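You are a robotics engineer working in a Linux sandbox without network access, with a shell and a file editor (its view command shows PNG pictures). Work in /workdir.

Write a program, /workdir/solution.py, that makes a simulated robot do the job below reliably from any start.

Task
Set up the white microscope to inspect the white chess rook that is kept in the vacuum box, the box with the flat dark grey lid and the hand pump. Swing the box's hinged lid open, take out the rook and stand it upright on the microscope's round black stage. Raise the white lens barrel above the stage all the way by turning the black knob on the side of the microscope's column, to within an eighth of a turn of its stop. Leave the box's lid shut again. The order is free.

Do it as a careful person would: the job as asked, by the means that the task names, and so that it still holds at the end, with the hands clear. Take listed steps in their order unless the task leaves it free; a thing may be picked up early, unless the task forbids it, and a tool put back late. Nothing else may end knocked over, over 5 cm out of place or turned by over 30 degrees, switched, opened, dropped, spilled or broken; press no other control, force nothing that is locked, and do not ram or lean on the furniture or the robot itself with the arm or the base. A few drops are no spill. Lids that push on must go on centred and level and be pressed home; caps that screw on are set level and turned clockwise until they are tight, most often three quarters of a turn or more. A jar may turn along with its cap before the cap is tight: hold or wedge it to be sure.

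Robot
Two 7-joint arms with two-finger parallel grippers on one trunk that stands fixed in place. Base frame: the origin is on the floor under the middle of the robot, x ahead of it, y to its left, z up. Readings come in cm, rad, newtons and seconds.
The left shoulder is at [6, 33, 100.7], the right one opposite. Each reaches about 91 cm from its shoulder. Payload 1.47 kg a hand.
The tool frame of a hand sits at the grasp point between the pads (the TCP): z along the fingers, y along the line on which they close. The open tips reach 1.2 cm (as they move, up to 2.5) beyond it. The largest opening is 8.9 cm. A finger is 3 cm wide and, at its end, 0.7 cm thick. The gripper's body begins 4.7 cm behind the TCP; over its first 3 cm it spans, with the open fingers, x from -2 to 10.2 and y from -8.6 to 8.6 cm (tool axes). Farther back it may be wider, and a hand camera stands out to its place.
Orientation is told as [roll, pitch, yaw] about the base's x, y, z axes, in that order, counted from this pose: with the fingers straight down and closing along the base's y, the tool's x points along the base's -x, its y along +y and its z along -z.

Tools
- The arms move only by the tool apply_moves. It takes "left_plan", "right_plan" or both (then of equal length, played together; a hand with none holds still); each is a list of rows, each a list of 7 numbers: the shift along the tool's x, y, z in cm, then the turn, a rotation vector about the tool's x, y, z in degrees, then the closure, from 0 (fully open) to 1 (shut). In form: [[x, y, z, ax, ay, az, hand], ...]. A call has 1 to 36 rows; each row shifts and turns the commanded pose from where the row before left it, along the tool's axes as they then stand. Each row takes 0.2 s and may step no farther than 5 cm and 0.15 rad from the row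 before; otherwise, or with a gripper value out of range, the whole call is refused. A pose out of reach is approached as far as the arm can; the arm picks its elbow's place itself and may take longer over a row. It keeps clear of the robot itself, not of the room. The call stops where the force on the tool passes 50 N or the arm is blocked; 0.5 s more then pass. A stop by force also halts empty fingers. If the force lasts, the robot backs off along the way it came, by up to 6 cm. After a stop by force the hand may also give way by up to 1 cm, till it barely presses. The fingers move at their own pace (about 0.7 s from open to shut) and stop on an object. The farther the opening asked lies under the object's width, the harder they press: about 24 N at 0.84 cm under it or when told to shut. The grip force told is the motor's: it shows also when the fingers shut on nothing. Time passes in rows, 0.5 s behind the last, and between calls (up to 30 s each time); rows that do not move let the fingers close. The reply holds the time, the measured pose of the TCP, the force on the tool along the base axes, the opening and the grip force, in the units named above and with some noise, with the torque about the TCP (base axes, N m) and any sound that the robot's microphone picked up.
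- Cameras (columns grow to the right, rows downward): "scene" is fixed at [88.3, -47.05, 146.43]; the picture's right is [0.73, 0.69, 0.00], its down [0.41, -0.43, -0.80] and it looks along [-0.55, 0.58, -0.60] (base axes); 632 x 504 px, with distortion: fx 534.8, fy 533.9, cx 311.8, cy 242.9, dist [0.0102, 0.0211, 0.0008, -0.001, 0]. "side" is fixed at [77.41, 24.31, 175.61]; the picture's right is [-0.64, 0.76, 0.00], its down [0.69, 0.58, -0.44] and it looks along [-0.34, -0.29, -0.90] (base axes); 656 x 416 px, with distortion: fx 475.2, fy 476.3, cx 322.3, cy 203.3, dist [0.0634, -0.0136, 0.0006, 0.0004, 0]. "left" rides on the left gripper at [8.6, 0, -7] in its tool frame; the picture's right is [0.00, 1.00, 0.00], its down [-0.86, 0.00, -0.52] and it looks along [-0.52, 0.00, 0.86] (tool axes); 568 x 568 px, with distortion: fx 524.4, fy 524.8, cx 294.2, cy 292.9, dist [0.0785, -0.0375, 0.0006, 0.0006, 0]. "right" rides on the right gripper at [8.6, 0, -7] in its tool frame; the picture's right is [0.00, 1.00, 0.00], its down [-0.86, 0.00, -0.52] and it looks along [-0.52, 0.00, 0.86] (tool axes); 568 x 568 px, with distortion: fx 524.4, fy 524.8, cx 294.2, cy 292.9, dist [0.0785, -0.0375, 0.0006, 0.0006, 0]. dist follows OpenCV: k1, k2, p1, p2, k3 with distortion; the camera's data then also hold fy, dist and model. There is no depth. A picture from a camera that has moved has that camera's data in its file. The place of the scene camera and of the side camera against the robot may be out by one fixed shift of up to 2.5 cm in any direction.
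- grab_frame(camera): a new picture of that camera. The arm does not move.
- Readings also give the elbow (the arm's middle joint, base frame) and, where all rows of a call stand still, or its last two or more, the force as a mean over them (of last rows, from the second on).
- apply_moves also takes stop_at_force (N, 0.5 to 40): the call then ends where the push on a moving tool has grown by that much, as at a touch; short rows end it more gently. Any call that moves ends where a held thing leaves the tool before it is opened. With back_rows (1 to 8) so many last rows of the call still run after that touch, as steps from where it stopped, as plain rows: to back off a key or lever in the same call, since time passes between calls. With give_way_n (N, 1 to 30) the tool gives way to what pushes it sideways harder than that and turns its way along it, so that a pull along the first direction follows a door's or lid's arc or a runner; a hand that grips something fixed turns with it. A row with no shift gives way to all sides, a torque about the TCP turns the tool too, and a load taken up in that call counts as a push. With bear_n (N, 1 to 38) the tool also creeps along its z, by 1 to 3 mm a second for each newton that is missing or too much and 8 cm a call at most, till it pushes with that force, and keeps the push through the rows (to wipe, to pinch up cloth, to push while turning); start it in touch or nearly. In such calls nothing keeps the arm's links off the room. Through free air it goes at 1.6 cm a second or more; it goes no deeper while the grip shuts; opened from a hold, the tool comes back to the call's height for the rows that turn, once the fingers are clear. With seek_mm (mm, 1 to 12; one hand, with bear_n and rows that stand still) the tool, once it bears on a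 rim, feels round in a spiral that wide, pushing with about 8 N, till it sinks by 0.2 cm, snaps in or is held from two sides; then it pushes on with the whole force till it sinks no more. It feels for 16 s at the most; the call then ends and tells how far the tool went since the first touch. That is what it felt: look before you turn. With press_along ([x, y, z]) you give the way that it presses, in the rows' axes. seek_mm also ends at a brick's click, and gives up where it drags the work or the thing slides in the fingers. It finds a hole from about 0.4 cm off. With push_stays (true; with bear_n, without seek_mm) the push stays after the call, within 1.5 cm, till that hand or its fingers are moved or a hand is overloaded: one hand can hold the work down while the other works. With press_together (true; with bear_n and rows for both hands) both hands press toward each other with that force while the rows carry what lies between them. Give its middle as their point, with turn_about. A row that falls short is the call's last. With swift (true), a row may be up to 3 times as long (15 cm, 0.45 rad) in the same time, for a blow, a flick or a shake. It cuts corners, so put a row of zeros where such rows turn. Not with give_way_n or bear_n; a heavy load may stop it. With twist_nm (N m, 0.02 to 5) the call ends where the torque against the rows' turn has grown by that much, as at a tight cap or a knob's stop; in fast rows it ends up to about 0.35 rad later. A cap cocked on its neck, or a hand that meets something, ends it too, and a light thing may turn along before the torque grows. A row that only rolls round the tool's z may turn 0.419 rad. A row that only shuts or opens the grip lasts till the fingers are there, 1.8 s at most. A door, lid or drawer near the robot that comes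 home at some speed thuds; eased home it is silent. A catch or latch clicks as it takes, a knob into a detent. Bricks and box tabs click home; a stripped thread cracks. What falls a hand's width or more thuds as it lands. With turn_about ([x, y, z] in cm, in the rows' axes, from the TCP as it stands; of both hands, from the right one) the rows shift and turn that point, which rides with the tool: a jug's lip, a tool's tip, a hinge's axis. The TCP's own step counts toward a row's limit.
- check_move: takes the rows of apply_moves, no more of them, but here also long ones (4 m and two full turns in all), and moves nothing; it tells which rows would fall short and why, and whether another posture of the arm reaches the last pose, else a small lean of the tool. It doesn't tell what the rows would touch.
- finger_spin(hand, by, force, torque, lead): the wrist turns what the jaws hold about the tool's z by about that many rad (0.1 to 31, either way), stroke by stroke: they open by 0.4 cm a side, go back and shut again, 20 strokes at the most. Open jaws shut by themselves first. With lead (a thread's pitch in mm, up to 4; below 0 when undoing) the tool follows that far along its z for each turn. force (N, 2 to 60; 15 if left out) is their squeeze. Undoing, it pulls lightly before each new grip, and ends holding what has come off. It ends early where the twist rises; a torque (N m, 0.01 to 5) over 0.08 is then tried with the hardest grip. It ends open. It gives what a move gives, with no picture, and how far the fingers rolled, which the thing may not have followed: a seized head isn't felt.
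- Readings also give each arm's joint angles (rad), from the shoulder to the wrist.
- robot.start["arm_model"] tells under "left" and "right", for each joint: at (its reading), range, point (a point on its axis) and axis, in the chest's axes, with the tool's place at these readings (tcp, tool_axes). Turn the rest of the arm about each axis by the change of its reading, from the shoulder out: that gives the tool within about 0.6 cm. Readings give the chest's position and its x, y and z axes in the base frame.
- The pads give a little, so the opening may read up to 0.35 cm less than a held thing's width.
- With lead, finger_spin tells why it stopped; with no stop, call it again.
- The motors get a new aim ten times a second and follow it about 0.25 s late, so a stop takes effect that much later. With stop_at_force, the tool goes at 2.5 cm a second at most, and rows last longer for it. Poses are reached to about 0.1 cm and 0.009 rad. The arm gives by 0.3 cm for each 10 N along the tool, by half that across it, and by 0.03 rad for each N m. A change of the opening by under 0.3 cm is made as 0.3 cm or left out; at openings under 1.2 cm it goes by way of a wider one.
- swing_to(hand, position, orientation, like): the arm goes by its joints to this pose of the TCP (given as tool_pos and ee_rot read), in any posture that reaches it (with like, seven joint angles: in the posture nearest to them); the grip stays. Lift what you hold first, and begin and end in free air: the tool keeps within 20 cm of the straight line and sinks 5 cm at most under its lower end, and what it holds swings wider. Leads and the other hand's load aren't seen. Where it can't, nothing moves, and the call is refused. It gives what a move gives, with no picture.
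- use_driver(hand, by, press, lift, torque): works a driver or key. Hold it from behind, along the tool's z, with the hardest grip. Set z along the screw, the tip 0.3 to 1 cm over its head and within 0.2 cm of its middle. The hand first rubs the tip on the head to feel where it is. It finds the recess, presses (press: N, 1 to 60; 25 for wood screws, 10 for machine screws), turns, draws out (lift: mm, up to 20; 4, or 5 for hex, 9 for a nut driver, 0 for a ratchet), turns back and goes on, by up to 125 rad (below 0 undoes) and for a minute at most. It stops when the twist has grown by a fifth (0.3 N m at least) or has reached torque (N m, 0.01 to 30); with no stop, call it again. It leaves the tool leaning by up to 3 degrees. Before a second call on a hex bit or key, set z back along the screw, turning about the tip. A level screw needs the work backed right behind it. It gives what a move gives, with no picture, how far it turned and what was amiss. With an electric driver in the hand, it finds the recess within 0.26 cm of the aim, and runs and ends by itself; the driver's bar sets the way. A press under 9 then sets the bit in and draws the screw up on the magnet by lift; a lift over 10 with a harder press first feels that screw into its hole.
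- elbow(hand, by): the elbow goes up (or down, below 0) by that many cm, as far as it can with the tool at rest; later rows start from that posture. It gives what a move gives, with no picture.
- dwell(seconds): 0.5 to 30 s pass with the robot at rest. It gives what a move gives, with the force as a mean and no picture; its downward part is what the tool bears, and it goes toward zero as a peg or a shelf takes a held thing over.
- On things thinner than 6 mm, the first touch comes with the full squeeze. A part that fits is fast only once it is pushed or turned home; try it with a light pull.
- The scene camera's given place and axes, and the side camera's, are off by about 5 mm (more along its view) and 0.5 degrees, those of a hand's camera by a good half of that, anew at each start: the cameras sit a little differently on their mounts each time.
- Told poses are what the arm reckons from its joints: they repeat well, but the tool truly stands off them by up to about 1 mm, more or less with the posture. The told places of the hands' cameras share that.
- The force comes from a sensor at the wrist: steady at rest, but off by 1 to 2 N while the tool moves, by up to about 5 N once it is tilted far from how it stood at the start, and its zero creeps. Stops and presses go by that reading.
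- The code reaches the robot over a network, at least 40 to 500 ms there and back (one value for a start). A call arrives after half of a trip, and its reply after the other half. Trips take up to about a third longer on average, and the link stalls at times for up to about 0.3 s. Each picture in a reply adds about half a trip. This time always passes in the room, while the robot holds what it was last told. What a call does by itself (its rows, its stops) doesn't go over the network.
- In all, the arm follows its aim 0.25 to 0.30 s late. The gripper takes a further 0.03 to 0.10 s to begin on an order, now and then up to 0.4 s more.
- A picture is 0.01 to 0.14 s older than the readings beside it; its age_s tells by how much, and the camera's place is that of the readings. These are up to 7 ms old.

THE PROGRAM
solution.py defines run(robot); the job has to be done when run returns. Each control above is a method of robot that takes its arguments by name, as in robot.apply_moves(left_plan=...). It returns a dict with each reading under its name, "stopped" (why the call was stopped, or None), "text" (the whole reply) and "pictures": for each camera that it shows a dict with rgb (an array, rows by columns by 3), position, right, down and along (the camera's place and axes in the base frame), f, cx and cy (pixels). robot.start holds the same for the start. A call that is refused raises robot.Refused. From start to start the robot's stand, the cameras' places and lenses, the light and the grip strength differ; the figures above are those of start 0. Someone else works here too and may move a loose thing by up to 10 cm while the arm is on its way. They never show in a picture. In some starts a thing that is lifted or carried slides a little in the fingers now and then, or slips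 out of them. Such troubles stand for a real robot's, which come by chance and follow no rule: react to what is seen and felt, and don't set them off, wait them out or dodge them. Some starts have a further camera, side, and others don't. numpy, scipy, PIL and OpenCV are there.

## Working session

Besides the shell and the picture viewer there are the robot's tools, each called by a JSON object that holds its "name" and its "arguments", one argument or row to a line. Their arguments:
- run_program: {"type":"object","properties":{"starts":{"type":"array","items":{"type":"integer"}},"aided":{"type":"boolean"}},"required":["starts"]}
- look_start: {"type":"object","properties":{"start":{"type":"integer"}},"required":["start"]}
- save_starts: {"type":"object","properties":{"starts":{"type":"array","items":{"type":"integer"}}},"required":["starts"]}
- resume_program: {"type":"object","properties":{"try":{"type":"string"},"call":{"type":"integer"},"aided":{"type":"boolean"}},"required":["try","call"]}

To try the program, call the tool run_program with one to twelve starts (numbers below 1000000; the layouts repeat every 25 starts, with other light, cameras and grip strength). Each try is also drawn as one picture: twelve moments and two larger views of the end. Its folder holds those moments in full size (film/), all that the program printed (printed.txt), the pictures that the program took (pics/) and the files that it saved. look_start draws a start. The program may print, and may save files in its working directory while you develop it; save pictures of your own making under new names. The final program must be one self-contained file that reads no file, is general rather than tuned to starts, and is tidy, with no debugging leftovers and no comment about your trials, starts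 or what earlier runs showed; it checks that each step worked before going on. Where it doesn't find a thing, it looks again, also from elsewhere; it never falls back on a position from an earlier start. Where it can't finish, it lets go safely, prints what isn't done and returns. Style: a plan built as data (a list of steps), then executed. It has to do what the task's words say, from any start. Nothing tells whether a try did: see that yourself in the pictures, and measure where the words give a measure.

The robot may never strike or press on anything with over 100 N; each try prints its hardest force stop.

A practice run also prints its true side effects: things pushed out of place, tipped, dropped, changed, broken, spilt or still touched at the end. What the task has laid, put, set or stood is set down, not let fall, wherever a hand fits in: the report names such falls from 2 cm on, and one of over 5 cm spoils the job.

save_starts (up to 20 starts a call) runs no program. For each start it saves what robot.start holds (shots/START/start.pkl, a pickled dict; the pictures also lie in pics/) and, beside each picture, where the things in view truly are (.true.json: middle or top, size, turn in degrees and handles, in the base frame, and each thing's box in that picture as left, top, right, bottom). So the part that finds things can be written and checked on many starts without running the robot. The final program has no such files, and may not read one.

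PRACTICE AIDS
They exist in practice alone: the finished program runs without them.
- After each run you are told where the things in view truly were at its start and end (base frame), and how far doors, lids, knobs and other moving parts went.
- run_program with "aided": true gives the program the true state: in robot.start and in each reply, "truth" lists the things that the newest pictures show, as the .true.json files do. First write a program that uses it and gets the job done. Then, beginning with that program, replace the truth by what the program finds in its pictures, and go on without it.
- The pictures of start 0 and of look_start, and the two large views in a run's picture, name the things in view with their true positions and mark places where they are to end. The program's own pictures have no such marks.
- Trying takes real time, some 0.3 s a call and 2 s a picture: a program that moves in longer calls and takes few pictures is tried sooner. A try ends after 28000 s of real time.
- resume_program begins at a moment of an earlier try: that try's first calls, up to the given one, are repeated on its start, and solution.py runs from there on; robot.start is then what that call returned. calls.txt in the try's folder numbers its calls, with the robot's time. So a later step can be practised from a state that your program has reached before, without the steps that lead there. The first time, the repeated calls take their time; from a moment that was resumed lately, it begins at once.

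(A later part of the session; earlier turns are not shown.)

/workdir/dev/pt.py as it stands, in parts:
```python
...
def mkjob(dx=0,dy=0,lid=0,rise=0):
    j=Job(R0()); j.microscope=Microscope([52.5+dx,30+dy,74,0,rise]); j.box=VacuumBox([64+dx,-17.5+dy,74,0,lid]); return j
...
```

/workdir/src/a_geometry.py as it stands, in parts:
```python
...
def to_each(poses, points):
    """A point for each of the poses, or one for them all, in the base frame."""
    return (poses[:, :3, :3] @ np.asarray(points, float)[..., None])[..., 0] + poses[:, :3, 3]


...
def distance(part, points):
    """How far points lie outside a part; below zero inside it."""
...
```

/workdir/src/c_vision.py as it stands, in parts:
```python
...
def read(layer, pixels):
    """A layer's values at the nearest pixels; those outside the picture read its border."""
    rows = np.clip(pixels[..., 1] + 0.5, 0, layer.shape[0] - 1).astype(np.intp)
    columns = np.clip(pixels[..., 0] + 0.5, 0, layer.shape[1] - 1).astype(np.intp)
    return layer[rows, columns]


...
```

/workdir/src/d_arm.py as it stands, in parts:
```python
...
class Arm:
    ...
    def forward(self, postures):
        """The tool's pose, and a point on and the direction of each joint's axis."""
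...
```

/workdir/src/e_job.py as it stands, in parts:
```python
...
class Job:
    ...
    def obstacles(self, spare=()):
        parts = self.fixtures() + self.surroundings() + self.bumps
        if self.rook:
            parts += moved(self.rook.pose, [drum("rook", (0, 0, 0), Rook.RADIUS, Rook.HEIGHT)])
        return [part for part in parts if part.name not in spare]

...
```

```bash
cd /workdir; sed -n '/v27 rook/,$p' runs/021_start29/moves.txt | grep -v '^cpu' | sed -E 's/ q\[[^]]*\]//; s/armroom [-0-9.]+//; s/the force on the tool changed by as much as was asked; the//' | cut -c1-180 | sed -n 2,24p; echo ...;  sed -n '/put the rook down/,$p' runs/021_start29/moves.txt | grep -v '^cpu' | sed -E 's/ q\[[^]]*\]//; s/armroom [-0-9.]+//; s/the force on the tool changed by as much as was asked; the//' | cut -c1-180 | sed -n 1,14p; echo; echo START30; sed -n '/SCENARIO/,$p' runs/021_start30/moves.txt | grep -v '^cpu' | grep -vE '^swing.*armroom [0-9.]+ *$' | sed -E 's/ q\[[^]]*\]//; s/armroom [-0-9.]+//' | cut -c1-180 | sed -n 1,48p
```

```text
>> take the rook by its flank
play2  t324 p[ 42.62  13.76 100.77] w5.47 F[ 0.2  0.1 -0.1]   
swing dq0.06 t326 p[39.77 13.21 90.82] w5.47 F[ 0.1 -0.2  0. ]   
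swing dq0.04 t328 p[44.77 12.69 85.96] w5.47 F[ 0.  -0.1  0. ]   
swing dq0.04 t328 p[47.77 12.74 85.95] w5.47 F[ 0.  -0.3  0.1]   
   v28 rook [46.36 17.88 79.71  0.    0.  ] score 0.86 0.89 true [46.2 17.8 79.6 40.   0. ]
play1  t330 p[47.83 12.62 85.93] w5.47 F[-0.1 -0.2  0. ]   
play8 {'stop_at_force': 8} t333 p[46.46 17.36 80.8 ] w5.47 F[-0.4 -0.2  0.5]   
play2  t335 p[46.46 17.33 80.78] w3.04 F[-0.3 -0.2  0.3]   
play2  t336 p[46.48 17.3  83.76] w2.96 F[-0.1  0.   0. ]    inhand [-3.05 -0.06  0.63] tilt 0.0
>> stand the rook on the stage
swing dq0.00 t337 p[47.75 15.61 84.44] w2.96 F[-0.3 -0.1  0. ]    inhand [-3.03 -0.14  0.62] tilt 0.0
swing dq0.00 t338 p[48.88 13.83 85.16] w2.96 F[-0.4 -0.3  0. ]    inhand [-3.03 -0.06  0.69] tilt 0.0
play5 {'stop_at_force': 6} t341 p[48.28 18.01 83.77] w2.96 F[ 0.2 -0.4  0.5]  stopped in row 5 (right hand):    inhand [-3.06 -0.09  0.67] tilt 0.0
play2  t342 p[48.91 13.86 85.14] w2.96 F[0.  0.1 0.3]    inhand [-3.04 -0.13  0.63] tilt 0.0
play3  t344 p[48.9  13.87 85.2 ] w2.96 F[0.  0.1 0. ]    inhand [-3.1  -0.12  0.63] tilt 0.0
>> stand the rook on the stage
swing dq0.01 t345 p[48.9  13.87 85.2 ] w2.96 F[0.1 0.  0. ]    inhand [-3.1  -0.12  0.63] tilt 0.0
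play5 {'stop_at_force': 6} t348 p[48.26 17.88 83.79] w2.96 F[-0.1  0.1  0.4]  stopped in row 5 (right hand):    inhand [-3.09 -0.08  0.62] tilt 0.0
play2  t349 p[48.9  13.82 85.13] w2.96 F[-0.3  0.1  0.1]    inhand [-3.03 -0.1   0.59] tilt 1.0
play3  t350 p[48.95 13.84 85.13] w2.96 F[-0.1  0.1 -0.1]    inhand [-3.01 -0.14  0.67] tilt 1.0
>> stand the rook on the stage
swing dq0.02 t352 p[48.95 13.86 85.25] w2.96 F[ 0.   0.2 -0.2]    inhand [-3.04 -0.14  0.66] tilt 1.0
...
>> put the rook down
swing dq0.02 t386 p[47.53 12.03 87.16] w2.96 F[-0.1 -0.1 -0.1]    inhand [-3.17 -0.09  0.6 ] tilt 1.0
swing dq0.01 t388 p[45.6   3.18 85.49] w2.96 F[-0.2  0.1  0. ]    inhand [-3.2  -0.04  0.59] tilt 1.0
swing dq0.03 t389 p[45.05 -0.78 82.15] w2.96 F[-0.1  0.3  0. ]    inhand [-3.16 -0.09  0.58] tilt 1.0
play5 {'stop_at_force': 6} t391 p[46.54  2.64 80.86] w2.96 F[-0.8  0.1  3.5]  stopped in row 4 (right hand):    inhand [-3.16 -0.14  0.61] tilt 0.0
play2  t393 p[44.97 -0.8  81.95] w2.96 F[-0.1  0.2  0. ]    inhand [-3.14 -0.05  0.63] tilt 1.0
play3  t394 p[44.98 -0.8  81.94] w2.96 F[0. 0. 0.]    inhand [-3.14 -0.06  0.62] tilt 1.0
>> put the rook down
swing dq0.03 t395 p[45.   -0.77 82.21] w2.96 F[-0.2  0.2 -0.2]    inhand [-3.12 -0.07  0.58] tilt 1.0
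play5 {'stop_at_force': 6} t396 p[45.78  1.01 81.41] w0.00 F[0.2 0.2 0.1]  stopped in row 2 (right hand): the held thing left the tool; the commanded pose is now the  inhand [-4.08
play3  t398 p[45.77  1.02 81.41] w0.00 F[0.1 0.2 0.2]    inhand [-4.08  0.11 -0.78] tilt 0.0
play2  t399 p[45.77  1.02 81.41] w4.64 F[0.1 0.2 0.4]   
play3 {'stop_at_force': 8} t403 p[43.4  -4.37 85.87] w4.64 F[-0.1  0.1  0.4]   
>> shut the lid

START30
>> SCENARIO
swing dq0.03 t232 p[44.88  8.29 84.38] w3.04 F[-0.7 -0.8 -0.3]    inhand [0.03 0.05 0.29] tilt 1.0
swing dq0.02 t234 p[41.44 12.25 88.46] w3.04 F[-0.5 -0.7 -0.5]    inhand [0.04 0.08 0.21] tilt 1.0
play4  t235 p[46.73 14.73 84.07] w2.97 F[-0.3 -0.8 -0.1]    inhand [0.03 0.04 0.18] tilt 23.0
play2  t236 p[46.73 14.7  84.12] w4.36 F[-0.4 -0.8 -0.1]    inhand [-3.16  1.14  9.2 ] tilt 90.0
play4  t238 p[41.43 12.18 88.48] w4.36 F[-0.8 -0.9 -0.5]    inhand [-5.44  9.74 26.86] tilt 90.0
play2  t239 p[41.42 12.23 88.46] w0.00 F[-0.6 -0.8 -0.3]    inhand [-5.43  9.7  26.88] tilt 90.0
play3  t241 p[41.42 12.23 88.46] w0.00 F[-0.8 -0.9 -0.1]    inhand [-5.43  9.7  26.88] tilt 90.0
play2  t242 p[41.42 12.23 88.46] w4.64 F[-0.6 -0.8 -0.2]   
play3 {'stop_at_force': 8} t246 p[36.1   9.91 92.87] w4.64 F[-0.5 -1.   0. ]   
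>> find the rook
play2  t253 p[ 30.    16.58 105.95] w8.84 F[-0.2 -0.4 -0.2]   
   v21 rook [68.51 13.76 75.55 53.74 90.  ] score 0.72 0.63 true [ 68.5  13.7  75.6 -32.   90. ]
   v22 rook [68.34 13.89 75.55 57.73 90.  ] score 0.96 0.88 true [ 68.5  13.7  75.6 -32.   90. ]
>> take the rook from above
play2  t271 p[65.19  4.45 96.02] w6.95 F[ 0.1 -0.1 -0.2]   
   v23 rook [68.45 13.81 75.55 57.25 90.  ] score 0.91 0.86 true [ 68.5  13.7  75.6 -32.   90. ]
play1  t275 p[67.84 11.32 85.99] w6.95 F[-0.1  0.3 -0.1]   
play9 {'stop_at_force': 8} t279 p[68.32 13.03 77.23] w6.95 F[-0.2  0.7 -0.2]   
play2  t281 p[68.34 13.06 77.36] w5.68 F[-0.4  0.5  2.1]   
play2  t282 p[68.31 13.12 79.93] w0.00 F[-0.3  0.4 -0.1]  stopped in row 2 (right hand): the held thing left the tool; the commanded pose is now the  inhand [0.24 0.09 2.78] tilt 9
play3  t284 p[68.33 13.11 79.93] w0.00 F[-0.3  0.5 -0.3]    inhand [0.23 0.11 2.78] tilt 90.0
play2  t285 p[68.32 13.12 79.9 ] w7.00 F[-0.1  0.6 -0.1]   
play3 {'stop_at_force': 8} t288 p[67.74 10.88 85.46] w7.00 F[-0.2  0.5 -0.5]   
>> find the rook
play2  t292 p[ 66.46   0.71 105.36] w8.89 F[ 0.4  0.3 -0.1]   
   v24 rook [67.69 14.68 75.55 78.68 90.  ] score 0.95 0.91 true [ 67.8  14.6  75.6 -12.   90. ]
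   v25 rook [67.7  14.69 75.55 78.21 90.  ] score 0.89 0.85 true [ 67.8  14.6  75.6 -12.   90. ]
>> take the rook from above
play2  t303 p[64.37  5.33 95.96] w5.48 F[0.  0.1 0. ]   
   v26 rook [67.78 14.56 75.55 78.56 90.  ] score 0.77 0.87 true [ 67.8  14.6  75.6 -12.   90. ]
play1  t307 p[67.26 12.27 85.27] w5.48 F[-0.4  0.7  0.1]   
play9 {'stop_at_force': 8} t311 p[67.88 14.62 76.9 ] w5.48 F[-0.4  0.9  0.5]   
play2  t312 p[67.88 14.59 76.86] w3.04 F[-0.5  0.7  0.2]   
play3  t314 p[67.82 14.67 79.95] w3.04 F[-0.5  0.8  0. ]    inhand [ 0.03 -0.11 -0.06] tilt 90.0
>> set the rook on the bench
play3  t320 p[67.82 14.68 79.95] w2.99 F[-0.5  0.7  0. ]    inhand [ 0.04 -0.11 -0.06] tilt 90.0
>> set the rook on the bench
play3  t325 p[67.82 14.68 79.95] w2.99 F[-0.4  0.7 -0.1]    inhand [ 0.05 -0.01 -0.07] tilt 90.0
>> set the rook on the bench
play3  t331 p[67.82 14.68 79.95] w2.99 F[-0.4  0.6 -0.1]    inhand [ 0.05 -0.01 -0.07] tilt 90.0
>> set the rook on the bench
play3  t337 p[67.82 14.68 79.95] w2.99 F[-0.5  0.7 -0.1]    inhand [ 0.05 -0.01 -0.07] tilt 90.0
>> set the rook on the bench
play3  t342 p[67.82 14.68 79.95] w2.99 F[-0.5  0.6 -0.2]    inhand [ 0.05 -0.01 -0.07] tilt 90.0
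>> put the rook down
play3  t348 p[67.82 14.68 79.95] w2.99 F[-0.5  0.8 -0.2]    inhand [ 0.05 -0.01 -0.07] tilt 90.0
>> put the rook down
```

```bash
cd /workdir; ls runs/021_start27/film; cat > /tmp/b.py <<'E'
exec(open('dev/pt.py').read())
j=mkjob(-5,-10,99,3.6); q=np.array([[0.18,1.09,0.32,1.31,0.68,1.67,-2.44]])
T,P,A=j.arm.forward(q); print(T[0,:3,3]); 
for i in range(7): print(i,P[0,i],A[0,i])
corners=[to_each(T,(0,0,-24.7)),P[:,5],P[:,5]-24*A[:,4],P[:,3]]
links=np.concatenate([np.linspace(a,b,7,axis=1) for a,b in zip(corners,corners[1:])],axis=1)[0]
for l in links:
    d=sorted((round(float(distance(p,l)),1),p.name) for p in j.obstacles())[:2]; print(l,d)
print(j.box.state)
E
python /tmp/b.py
```

```text
00_0s.png
01_20s.png
02_37s.png
03_56s.png
04_73s.png
05_89s.png
06_123s.png
07_148s.png
08_177s.png
09_212s.png
10_258s.png
11_295s.png
[42.8   3.89 79.04]
0 [  6.01 -32.98 100.71] [0. 0. 1.]
1 [  6.01 -32.98 100.71] [-0.18  0.98  0.  ]
2 [ 31.57 -28.32 114.26] [0.87 0.16 0.46]
3 [ 33.54 -26.29 109.84] [-0.31  0.91  0.28]
4 [ 59.46 -11.64  91.22] [ 0.59  0.42 -0.69]
5 [ 59.46 -11.64  91.22] [0.23 0.74 0.63]
6 [55.26 -3.38 83.09] [-0.83  0.49 -0.27]
[63.33 -8.1  85.72] [(7.5, 'wall'), (10.2, 'wall')]
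[62.69 -8.69 86.64] [(7.2, 'wall'), (10.4, 'wall')]
[62.04 -9.28 87.55] [(7.0, 'wall'), (10.7, 'wall')]
[61.4  -9.87 88.47] [(6.9, 'wall'), (11.2, 'wall')]
[ 60.75 -10.46  89.39] [(7.1, 'wall'), (11.7, 'gasket')]
[ 60.1  -11.05  90.3 ] [(7.4, 'wall'), (12.2, 'gasket')]
[ 59.46 -11.64  91.22] [(7.8, 'wall'), (12.8, 'gasket')]
[ 59.46 -11.64  91.22] [(7.8, 'wall'), (12.8, 'gasket')]
[ 57.11 -13.3   93.99] [(9.8, 'wall'), (13.5, 'wall')]
[ 54.76 -14.96  96.77] [(12.4, 'wall'), (14.2, 'wall')]
[ 52.4  -16.63  99.55] [(15.1, 'wall'), (15.8, 'wall')]
[ 50.05 -18.29 102.32] [(18.0, 'wall'), (18.1, 'wall')]
[ 47.7  -19.95 105.1 ] [(20.7, 'wall'), (21.0, 'wall')]
[ 45.35 -21.62 107.87] [(23.5, 'wall'), (24.1, 'wall')]
[ 45.35 -21.62 107.87] [(23.5, 'wall'), (24.1, 'wall')]
[ 43.38 -22.39 108.2 ] [(24.1, 'wall'), (24.8, 'wall')]
[ 41.41 -23.17 108.53] [(24.8, 'wall'), (25.7, 'wall')]
[ 39.44 -23.95 108.85] [(25.6, 'wall'), (26.7, 'wall')]
[ 37.48 -24.73 109.18] [(26.5, 'wall'), (27.3, 'clutter')]
[ 35.51 -25.51 109.51] [(26.6, 'clutter'), (27.6, 'wall')]
[ 33.54 -26.29 109.84] [(26.2, 'clutter'), (28.8, 'wall')]
[ 59.  -27.5  74.    0.   99. ]
```

```bash
cd /workdir; ls; wc -l src/*; cat src/a_geometry.py src/b_hand.py
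```

```text
__pycache__
dev
pics
runs
shots
solution.py
src
start0
view
  256 src/a_geometry.py
   42 src/b_hand.py
  223 src/c_vision.py
  199 src/d_arm.py
  563 src/e_job.py
 1283 total
"""Set up the microscope for the chess rook that is kept in the vacuum box.

The right hand does the work and the looking.  The microscope, the box and the
rook are known by their shapes alone; where they are is found by fitting those
shapes' outlines to the hand camera's pictures.  Every motion is checked for
clearance against the fitted shapes before it is made.  The job is the list
PLAN at the end of this file.

Lengths are in cm, angles in degrees (joint angles in rad), poses are 4x4
matrices in the base frame.
"""
import itertools
from collections import namedtuple
from functools import lru_cache
from operator import itemgetter

import cv2
import numpy as np
from scipy.optimize import least_squares
from scipy.spatial.transform import Rotation


class Setback(Exception):
    """A step did not work out this time."""


# ---------------------------------------------------------------- poses

def shift(x=0.0, y=0.0, z=0.0):
    pose = np.eye(4)
    pose[:3, 3] = x, y, z
    return pose


def turn(axis, degrees):
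    i, j = {"x": (1, 2), "y": (2, 0), "z": (0, 1)}[axis]
    cos, sin = np.cos(np.radians(degrees)), np.sin(np.radians(degrees))
    pose = np.eye(4)
    pose[[i, i, j, j], [i, j, i, j]] = cos, -sin, sin, cos
    return pose


def pose_of(position, axes):
    pose = shift(*position)
    pose[:3, :3] = axes
    return pose


def pointing(position, z, x):
    """The pose at a position with this z axis, and its x axis as near to this x as can be."""
    z = unit(z)
    y = unit(np.cross(z, x))
    return pose_of(position, np.stack([np.cross(y, z), y, z], axis=1))


def to_base(pose, points):
    return np.asarray(points) @ pose[:3, :3].T + pose[:3, 3]


def to_own(pose, points):
    return (np.asarray(points) - pose[:3, 3]) @ pose[:3, :3]


def to_each(poses, points):
    """A point for each of the poses, or one for them all, in the base frame."""
    return (poses[:, :3, :3] @ np.asarray(points, float)[..., None])[..., 0] + poses[:, :3, 3]


def unit(vectors):
    vectors = np.asarray(vectors, float)
    return vectors / np.maximum(np.linalg.norm(vectors, axis=-1, keepdims=True), 1e-9)


def turn_between(start, end):
    """The rotation vector from one pose to another, in the first one's axes."""
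    return Rotation.from_matrix(start[:3, :3].T @ end[:3, :3]).as_rotvec()


def gap(start, end):
    return np.linalg.norm(end[:3, 3] - start[:3, 3])


def subdivide(poses, step, angle):
    """The straight way through the poses, in pieces of at most step cm and angle rad."""
    way = [poses[0]]
    for start, end in zip(poses, poses[1:]):
        rotation = turn_between(start, end)
        count = int(max(gap(start, end) / step, np.linalg.norm(rotation) / angle)) + 1
        for share in np.arange(1, count + 1) / count:
            way.append(pose_of(start[:3, 3] + share * (end[:3, 3] - start[:3, 3]),
                               start[:3, :3] @ Rotation.from_rotvec(share * rotation).as_matrix()))
    return way


# ---------------------------------------------------------------- shapes

# A part is a block or a drum (a cylinder along its own z).  Its shade tells how its
# outline stands out: LIGHT, DARK, either way (PLAIN), or not to be relied on (None).
Part = namedtuple("Part", "name pose half drum bevel shade opaque")
LIGHT, DARK, PLAIN = 1, -1, 0


def block(name, xs, ys, zs, bevel=0.0, shade=None, opaque=True):
    spans = np.array([xs, ys, zs], float)
    half = tuple((spans[:, 1] - spans[:, 0]) / 2)
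    return Part(name, shift(*spans.mean(axis=1)), half, False, bevel, shade, opaque)


def drum(name, centre, radius, length, along="z", shade=None, opaque=True):
    lie = turn("x", 90) if along == "y" else np.eye(4)
    return Part(name, shift(*centre) @ lie, (radius, radius, length / 2), True, 0.0, shade, opaque)


def moved(pose, parts):
    return [part._replace(pose=pose @ part.pose) for part in parts]


def distance(part, points):
    """How far points lie outside a part; below zero inside it."""
    own = np.abs(to_own(part.pose, points))
    if part.drum:
        over = np.stack([np.hypot(own[..., 0], own[..., 1]), own[..., 2]], axis=-1) - part.half[1:]
    else:
        over = own - part.half + part.bevel
    return np.linalg.norm(np.maximum(over, 0), axis=-1) + np.minimum(over.max(axis=-1), 0) - part.bevel


@lru_cache(maxsize=None)
def rim_points(half, is_drum, bevel):
    """Points along a part's edges, in its own frame; their hull is the part."""
    if is_drum:
        angles = np.linspace(0, 2 * np.pi, 40, endpoint=False)
        ring = np.stack([np.cos(angles), np.sin(angles)], axis=1) * half[0]
        return np.array([[*xy, z] for xy in ring for z in (-half[2], half[2])])
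    grid = np.array(list(itertools.product(np.linspace(-1, 1, 7), repeat=3)))
    edges = grid[(np.abs(grid) == 1).sum(axis=1) >= 2] * (np.array(half) - bevel)
    ball = unit(list(itertools.product((-1, 0, 1), repeat=3))) * bevel
    return np.unique((edges[:, None] + ball).reshape(-1, 3), axis=0)


class Thing:
    """A known shape.  Its state is x, y, z, heading, and the setting of its one joint."""

    GRAIN = 0.5  # the distance between the points of its outline

    def __init__(self, state):
        self.state = np.array(state, float)

    @property
    def position(self):
        return self.state[:3]

    @property
    def frame(self):
        return shift(*self.position) @ turn("z", self.state[3])

    def parts(self):
        return moved(self.frame, self.own_parts(self.state[4]))

    def at(self, x, y, z):
        return to_base(self.frame, (x, y, z))

    def with_joint(self, setting):
        return type(self)([*self.state[:4], setting])


class Microscope(Thing):
    """Origin on the bench under the stage's middle, x toward the column; joint: the barrel's rise."""

    name = "microscope"
    STAGE_HEIGHT, STAGE_RADIUS = 3.0, 4.5
    KNOB_FACE, KNOB_WIDTH = (10.5, -6.0, 15.0), 3.9
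    FULL_RISE = 3.6
    # Marks are places (x, y, z, weight) that show the colour or, with a weight below zero, do not.
    COLOUR = "light"
    MARKS = ([(x, y, 3, 1) for x, y in [(-9, 0), (-9, 4), (-9, 8), (-3, -8.3), (0, 6), (0, 8.3), (0, -6), (-6, 0),
                                        (5, -8.3), (11.8, -8.3), (5, 8.3), (-4.3, -4.3)]]
             + [(x, y, 3, -2) for x, y in [(-3.5, 0), (0, -3.5), (0, 3.5), (-2.5, -2.5), (-2.5, 2.5), (-7, -7.2)]]
             + [(x, y, 3, -1) for x, y in [(-13, -6), (-13, 6), (-7, -12), (2, -12), (11, -12), (-7, 12)]])

    @staticmethod
    def own_parts(rise):
        head = [drum("barrel", (0, 0, 15.15), 2.5, 7.4, shade=PLAIN),
                drum("lens", (0, 0, 10.05), 1.67, 2.8, shade=DARK),
                block("bracket", (2.3, 8.9), (-1.63, 1.63), (13.45, 16.9), 0.4, PLAIN)]
        return [block("foot", (-10, 13), (-9.5, 9.5), (0, 3), 0.7, LIGHT),
                drum("stage", (0, 0, 3.0), 4.46, 0.02, shade=DARK),
                drum("lamp", (-7.5, 7.25, 3.0), 0.3, 0.02, shade=DARK),
                block("switch", (-8.7, -6.2), (-7.9, -6.5), (3, 5.6)),
                drum("column", (10.5, 0, 18), 1.3, 30, shade=PLAIN),
                drum("knob", (10.5, -4.83, 15), 1.95, 2.3, "y", DARK),
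                block("screen", (6.5, 12.5), (-9, 9), (26, 37.5)),
                *moved(shift(z=rise), head)]


class VacuumBox(Thing):
    """Origin on the bench under the chamber's middle, x toward the hinge; joint: the lid's angle."""

    name = "vacuum box"
    FLOOR_HEIGHT, INSIDE = 1.6, 11.2
    HINGE = (12.0, 0.0, 10.4)
    TAB_REACH = 26.4
    COLOUR = "grey"
    MARKS = ([(-8.5, -16.2, 5.7, -5)]
             + [(x, y, 5.7, 1) for x, y in [(-11, -16), (-5.5, -16), (-6, -18.5), (-8.5, -13)]]
             + [(x, y, 1.6, 1) for x in (-11, -1, 10) for y in (-8, 1, 11)]
             + [(x, y, 0, -1) for x, y in [(-14, -17), (-14, -8), (-14, 1), (-14, 11), (-10, 15), (0, 15), (10, 15),
                                           (-10, -22), (-4, -22)]])

    def contains(self, point):
        return np.abs(to_own(self.frame, point)[:2]).max() < self.INSIDE

    @classmethod
    def own_parts(cls, angle):
        lid = [block("lid", (-24, 0), (-12, 12), (0, 0.8), 0.2, PLAIN),
               block("gasket", (-24, -0.2), (-12, 12), (-0.3, 0), shade=PLAIN),
               block("tab", (-cls.TAB_REACH, -23.8), (-2.1, 2.1), (0.1, 0.7), 0.15, PLAIN)]
        sides = [(-12, -cls.INSIDE), (cls.INSIDE, 12)]
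        walls = ([block("wall", side, (-12, 12), (1.6, 10.4), opaque=False) for side in sides]
                 + [block("wall", (-12, 12), side, (1.6, 10.4), opaque=False) for side in sides])
        return [block("plate", (-12.5, 12.5), (-20, 13), (0, 1.6), 0.5, PLAIN),
                block("console", (-12, 2), (-19.75, -12.75), (1.6, 5), 0.4, PLAIN),
                drum("button", (-8.45, -16.25, 5.35), 0.8, 0.7, shade=PLAIN),
                drum("pump", (7, -16.5, 7.3), 2.0, 11.4, shade=PLAIN),
                drum("pump handle", (7, -16.5, 16), 1.0, 6.9, "y", PLAIN),
                *walls, *moved(shift(*cls.HINGE) @ turn("y", angle), lid)]


class Rook(Thing):
    """Origin in its middle; joint: how far its crown leans from the vertical, toward its heading."""

    name = "rook"
    GRAIN = 0.25
    RADIUS, HEIGHT = 1.55, 5.2

    @property
    def stands(self):
        return self.state[4] == 0

    @property
    def lies(self):
        return self.state[4] == 90

    @property
    def pose(self):
        """Its own frame, with z toward the crown."""
        return self.frame @ turn("y", self.state[4])

    def end_over_end(self):
        return Rook([*self.position, self.state[3] + 180, 180 - self.state[4]])

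    @staticmethod
    def own_parts(lean):
        return moved(turn("y", lean), [drum("rook", (0, 0, -2.3), 1.7, 0.55, shade=PLAIN),
                                       drum("rook", (0, 0, -0.3), 1.03, 3.4, shade=PLAIN),
                                       drum("rook", (0, 0, 1.95), 1.38, 1.2, shade=PLAIN)])


# ---------------------------------------------------------------- the hand's shape

FULL_OPENING = 8.9
HAND_CAMERA = pose_of((8.6, 0, -7), np.array([[0, -0.854, -0.52], [1, 0, 0], [0, -0.52, 0.854]]))


def finger_tip(opening):
    """How far the finger tips reach beyond the TCP: the fingers ride on 5.5 cm links."""
    return np.sqrt(5.5 ** 2 - (opening / 2 - 0.9) ** 2) - 3.0


def finger_parts(opening):
    tip, pad = finger_tip(opening), opening / 2
    finger = [block("pad", (-1.5, 1.5), (pad, pad + 0.7), (tip - 4.5, tip)),
              block("finger", (-1.5, 1.5), (pad + 0.3, pad + 1.3), (tip - 4.5, tip - 1.8)),
              block("knuckle", (-1.7, 1.7), (pad, pad + 3.4), (tip - 7, tip - 3.6))]
    return finger + moved(turn("z", 180), finger)


def chain(start, end, radius):
    """Balls (x, y, z, radius) that fill a rod."""
    count = int(np.linalg.norm(np.subtract(end, start)) / max(radius, 0.8)) + 2
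    return [(*centre, radius) for centre in np.linspace(start, end, count)]


@lru_cache(maxsize=None)
def hand_balls(opening):
    """Balls that fill the fingers, the gripper's body, the camera and the wrist, in the tool's frame."""
    tip, pad = finger_tip(opening), opening / 2
    elbow = np.interp(opening, (0, 3, 5.5, 8.9), (4.4, 5.6, 6.6, 7.7)), min(-4.2, -2.4 - pad)
    finger = [ball for x in (-1.15, 0, 1.15)
              for ball in chain((x, pad + 0.35, tip - 0.35), (x, pad + 0.35, tip - 2), 0.35)]
    for x in (-0.7, 0.7):
        corners = [(x, pad + 0.7, tip - 2.6), (x, pad + 1.1, tip - 4.6), (x, pad + 2.6, tip - 6.1), (x, *elbow)]
        finger += [ball for start, end in zip(corners, corners[1:]) for ball in chain(start, end, 1.0)[:-1]]
    finger += chain((0, *elbow), (0, 3.5, -9.5), 1.5)
    body = (chain((0, -3, -6.5), (0, 3, -6.5), 2.3) + chain((0, -2, -9), (0, 2, -9), 3.3)
            + chain((0, -1.5, -12), (0, 1.5, -12), 3.9) + chain((0, 0, -19), (0, 0, -25), 4.5)
            + chain((9, 0, -9), (3.8, 0, -12.5), 1.5) + [(9.5, 0, -8.2, 2.4), (0, 0, -16.5, 5.5)])
    return np.vstack([finger, np.multiply(finger, (1, -1, 1, 1)), body])
```

```bash
cd /workdir; cat src/d_arm.py
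```

```text
# ---------------------------------------------------------------- planning the arm's way

LEAST_ROOM, TRAVEL_ROOM = 0.2, 2.0


def room(centres, radii, obstacles):
    """For each set of balls, the least distance to any obstacle."""
    return np.min([(distance(part, centres) - radii).min(axis=-1) for part in obstacles], axis=0)


def carried(tools, balls):
    return np.einsum("nij,kj->nki", tools[:, :3, :3], balls[:, :3]) + tools[:, None, :3, 3]


def hand_room(tools, balls, obstacles):
    return room(carried(np.array(tools), balls), balls[:, 3], obstacles).min()


class Arm:
    """The right arm's kinematics and bulk.  All methods take many postures at once."""

    def __init__(self, start):
        model = start["arm_model"]["right"]
        chest = pose_of(start["chest position"], np.transpose(start["chest axes"]))
        self.axes = unit(model["axis"]) @ chest[:3, :3].T
        self.points = to_base(chest, model["point"])
        self.tool = chest @ pose_of(model["tcp"], np.transpose(model["tool_axes"]))
        self.zero = np.array(model["at"])
        self.low, self.high = np.transpose(model["range"])

    def forward(self, postures):
        """The tool's pose, and a point on and the direction of each joint's axis."""
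        motion, points, axes = np.tile(np.eye(4), (len(postures), 1, 1)), [], []
        for axis, point, angles in zip(self.axes, self.points, (postures - self.zero).T):
            points.append(motion[:, :3, :3] @ point + motion[:, :3, 3])
            axes.append(motion[:, :3, :3] @ axis)
            motion[:, :3, :3] = motion[:, :3, :3] @ Rotation.from_rotvec(angles[:, None] * axis).as_matrix()
            motion[:, :3, 3] = points[-1] - motion[:, :3, :3] @ point
        return motion @ self.tool, np.stack(points, axis=1), np.stack(axes, axis=1)

    def strain(self, postures):
        """Each joint's share in how awkward a posture is: near a limit, elbow swung out, wrist bent back."""
        strain = ((2 * postures - self.low - self.high) / (self.high - self.low)) ** 6
        strain[:, 2] += 0.3 * postures[:, 2] ** 2
        strain[:, 5] += np.minimum(postures[:, 5] - 0.3, 0) ** 2
        return strain

    def inverse(self, targets, postures, rounds, easing=0.0):
        """Postures near the given ones that reach the targets, and whether they do."""
        for _ in range(rounds):
            tools, points, axes = self.forward(postures)
            turning = Rotation.from_matrix(targets[..., :3, :3] @ tools[:, :3, :3].transpose(0, 2, 1)).as_rotvec()
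            error = np.hstack([(targets[..., :3, 3] - tools[:, :3, 3]) / 20, turning])
            effect = np.dstack([np.cross(axes, tools[:, None, :3, 3] - points) / 20, axes])
            wish = easing * (self.strain(postures - 0.01) - self.strain(postures + 0.01)) / 0.02
            rest = error - np.einsum("nji,nj->ni", effect, wish)
            normal = effect.transpose(0, 2, 1) @ effect + 1e-3 * np.eye(6)
            step = wish + (effect @ np.linalg.solve(normal, rest[..., None]))[..., 0]
            step /= np.maximum(np.abs(step).max(axis=1, keepdims=True) / 0.4, 1)
            postures = np.clip(postures + step, self.low + 0.08, self.high - 0.08)
        return postures, np.linalg.norm(error, axis=1) < 0.01

    def room(self, postures, balls, obstacles):
        tools, points, axes = self.forward(postures)
        corners = [to_each(tools, (0, 0, -24.7)), points[:, 5], points[:, 5] - 24 * axes[:, 4], points[:, 3]]
        links = np.concatenate([np.linspace(a, b, 7, axis=1) for a, b in zip(corners, corners[1:])], axis=1)
        radii = np.concatenate([balls[:, 3], np.repeat((4.7, 5.2, 6.0), 7)])
        return room(np.concatenate([carried(tools, balls), links], axis=1), radii, obstacles)

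    def rate(self, stroke, now, balls, obstacles):
        """The cost of the best posture from which the arm can follow a stroke, and that posture."""
        seeds = [now] + [(0.6, 0.6, 0, 1.5, twist, 1.0, roll) for twist in (-1.8, 0, 1.8) for roll in (-2, 0, 2)]
        postures, able = self.inverse(stroke[0], np.array(seeds, float), 30, easing=0.3)
        way = [postures]
        for pose in subdivide(stroke, 3, 0.2)[1:]:
            postures, reached = self.inverse(pose, postures, 3)
            able &= reached
            way.append(postures)
        options = [(np.inf, None)]
        for track in np.stack(way, axis=1)[able]:
            least = self.room(track, balls, obstacles).min()
            if least >= LEAST_ROOM:
                options.append((1 / min(least + 0.3, 2) + self.strain(track).sum(axis=1).max()
                                + 0.15 * np.abs(track[0] - now).sum(), track[0]))
        return min(options, key=itemgetter(0))

    def choose(self, strokes, now, balls, obstacles):
        """Those strokes (lists of poses) that can be made, best first, each with the posture to begin in."""
        for detail in list, lambda stroke: subdivide(stroke, 2, 0.2):
            strokes = [stroke for stroke in strokes if hand_room(detail(stroke), balls, obstacles) >= LEAST_ROOM]
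        rated = [(*self.rate(stroke, now, balls, obstacles), stroke) for stroke in strokes]
        rated.sort(key=itemgetter(0))
        return [(stroke, posture) for cost, posture, stroke in rated if cost < np.inf]

    def route(self, start, goal, balls, obstacles):
        """Postures that lead from start to goal with room to spare, or None."""
        detours = [(shares, shift(back * size, 0, up * size))
                   for size in (3, 6, 10, 15, 22, 30) for back, up in ((0, 1), (-0.7, 0.7), (-1, 0))
                   for shares in ((0.5,), (0.2, 0.8), (0, 0.5), (0.5, 1), (0, 0.5, 1))]
        for shares, aside in [((0.5,), np.eye(4)), *detours]:
            vias = start + np.outer(shares, goal - start)
            vias, reached = self.inverse(aside @ self.forward(vias)[0], vias, 12)
            stations = [start, *vias, goal]
            if reached.all() and self.is_clear(stations, balls, obstacles):
                return stations
        return None

    def is_clear(self, stations, balls, obstacles):
        track = np.vstack([stations[0]] + [between(a, b, 0.025) for a, b in zip(stations, stations[1:])])
        rooms = self.room(track, balls, obstacles)
        gone = np.concatenate([[0], np.cumsum(np.linalg.norm(np.diff(track, axis=0), axis=1))])
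        wanted = np.minimum(rooms[0] + 3 * gone, rooms[-1] + 3 * (gone[-1] - gone)) - 0.2
        return bool(np.all(rooms >= np.minimum(wanted, TRAVEL_ROOM)))


def between(start, end, step):
    """Postures from behind start up to end, no joint turning by more than step from one to the next."""
    return np.linspace(start, end, int(np.abs(end - start).max() / step) + 2)[1:]


# ---------------------------------------------------------------- driving a hand

FINGERS_DOWN = np.diag([-1.0, 1.0, -1.0])


def roll_pitch_yaw(pose):
    axes = pose[:3, :3] @ FINGERS_DOWN
    yaw = np.arctan2(axes[1, 0], axes[0, 0])
    rest = turn("z", -np.degrees(yaw))[:3, :3] @ axes
    return [float(angle) for angle in (np.arctan2(-rest[1, 2], rest[1, 1]), np.arctan2(-rest[2, 0], rest[0, 0]), yaw)]


class Hand:
    """One hand of the robot, with its latest readings."""

    def __init__(self, robot, side):
        self.robot, self.side, self.readings = robot, side, robot.start
        self.asked = FULL_OPENING if self.opening > FULL_OPENING - 0.3 else self.opening
        self.camera_seat = np.eye(4)

    def reading(self, name):
        return np.array(self.readings[f"{self.side}_{name}"], float)

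    @property
    def pose(self):
        axes = Rotation.from_euler("xyz", self.reading("ee_rot")).as_matrix() @ FINGERS_DOWN
        return pose_of(self.reading("tool_pos"), axes)

    @property
    def posture(self):
        return self.reading("joint angles")

    @property
    def opening(self):
        return float(self.reading("gripper_width"))

    def play(self, steps, **stops):
        rows = [[*map(float, step), float(1 - self.asked / FULL_OPENING)] for step in steps]
        for first in range(0, len(rows), 36):
            self.readings = self.robot.apply_moves(**{f"{self.side}_plan": rows[first:first + 36]}, **stops)
            if self.readings["stopped"]:
                return True
        return False

    def roll(self, degrees, step, **stops):
        """Turn about the fingers' own direction; tell whether something ended the turn early."""
        count = int(abs(degrees) / step) + 1
        return self.play([(0, 0, 0, 0, 0, degrees / count)] * count, **stops)

    def feel(self, *poses, step=2.5, **stops):
        """Move straight through the poses; tell whether something ended the move early."""
        way = subdivide([self.pose, *poses], step, 0.12)
        return self.play([(*to_own(a, b[:3, 3]), *np.degrees(turn_between(a, b))) for a, b in zip(way, way[1:])],
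                         **stops)

    def move(self, *poses, **pace):
        self.feel(*poses, **pace)
        self.check_arrival(poses[-1])

    def swing(self, pose, posture):
        self.readings = self.robot.swing_to(hand=self.side, position=pose[:3, 3].tolist(),
                                            orientation=roll_pitch_yaw(pose), like=posture.tolist())
        self.check_arrival(pose)

    def check_arrival(self, pose):
        if self.readings["stopped"] or gap(self.pose, pose) > 1:
            raise Setback(f"the hand did not get where it should ({self.readings['stopped'] or 'out of reach'})")

    def grip(self, opening):
        if opening != self.asked:
            self.asked = opening
            self.play(np.zeros((2, 6)))

    def view(self):
        view = View(self.robot.grab_frame(camera=self.side)["pictures"][self.side], self.pose, self.opening)
        view.pose = view.pose @ self.camera_seat
        return view
```

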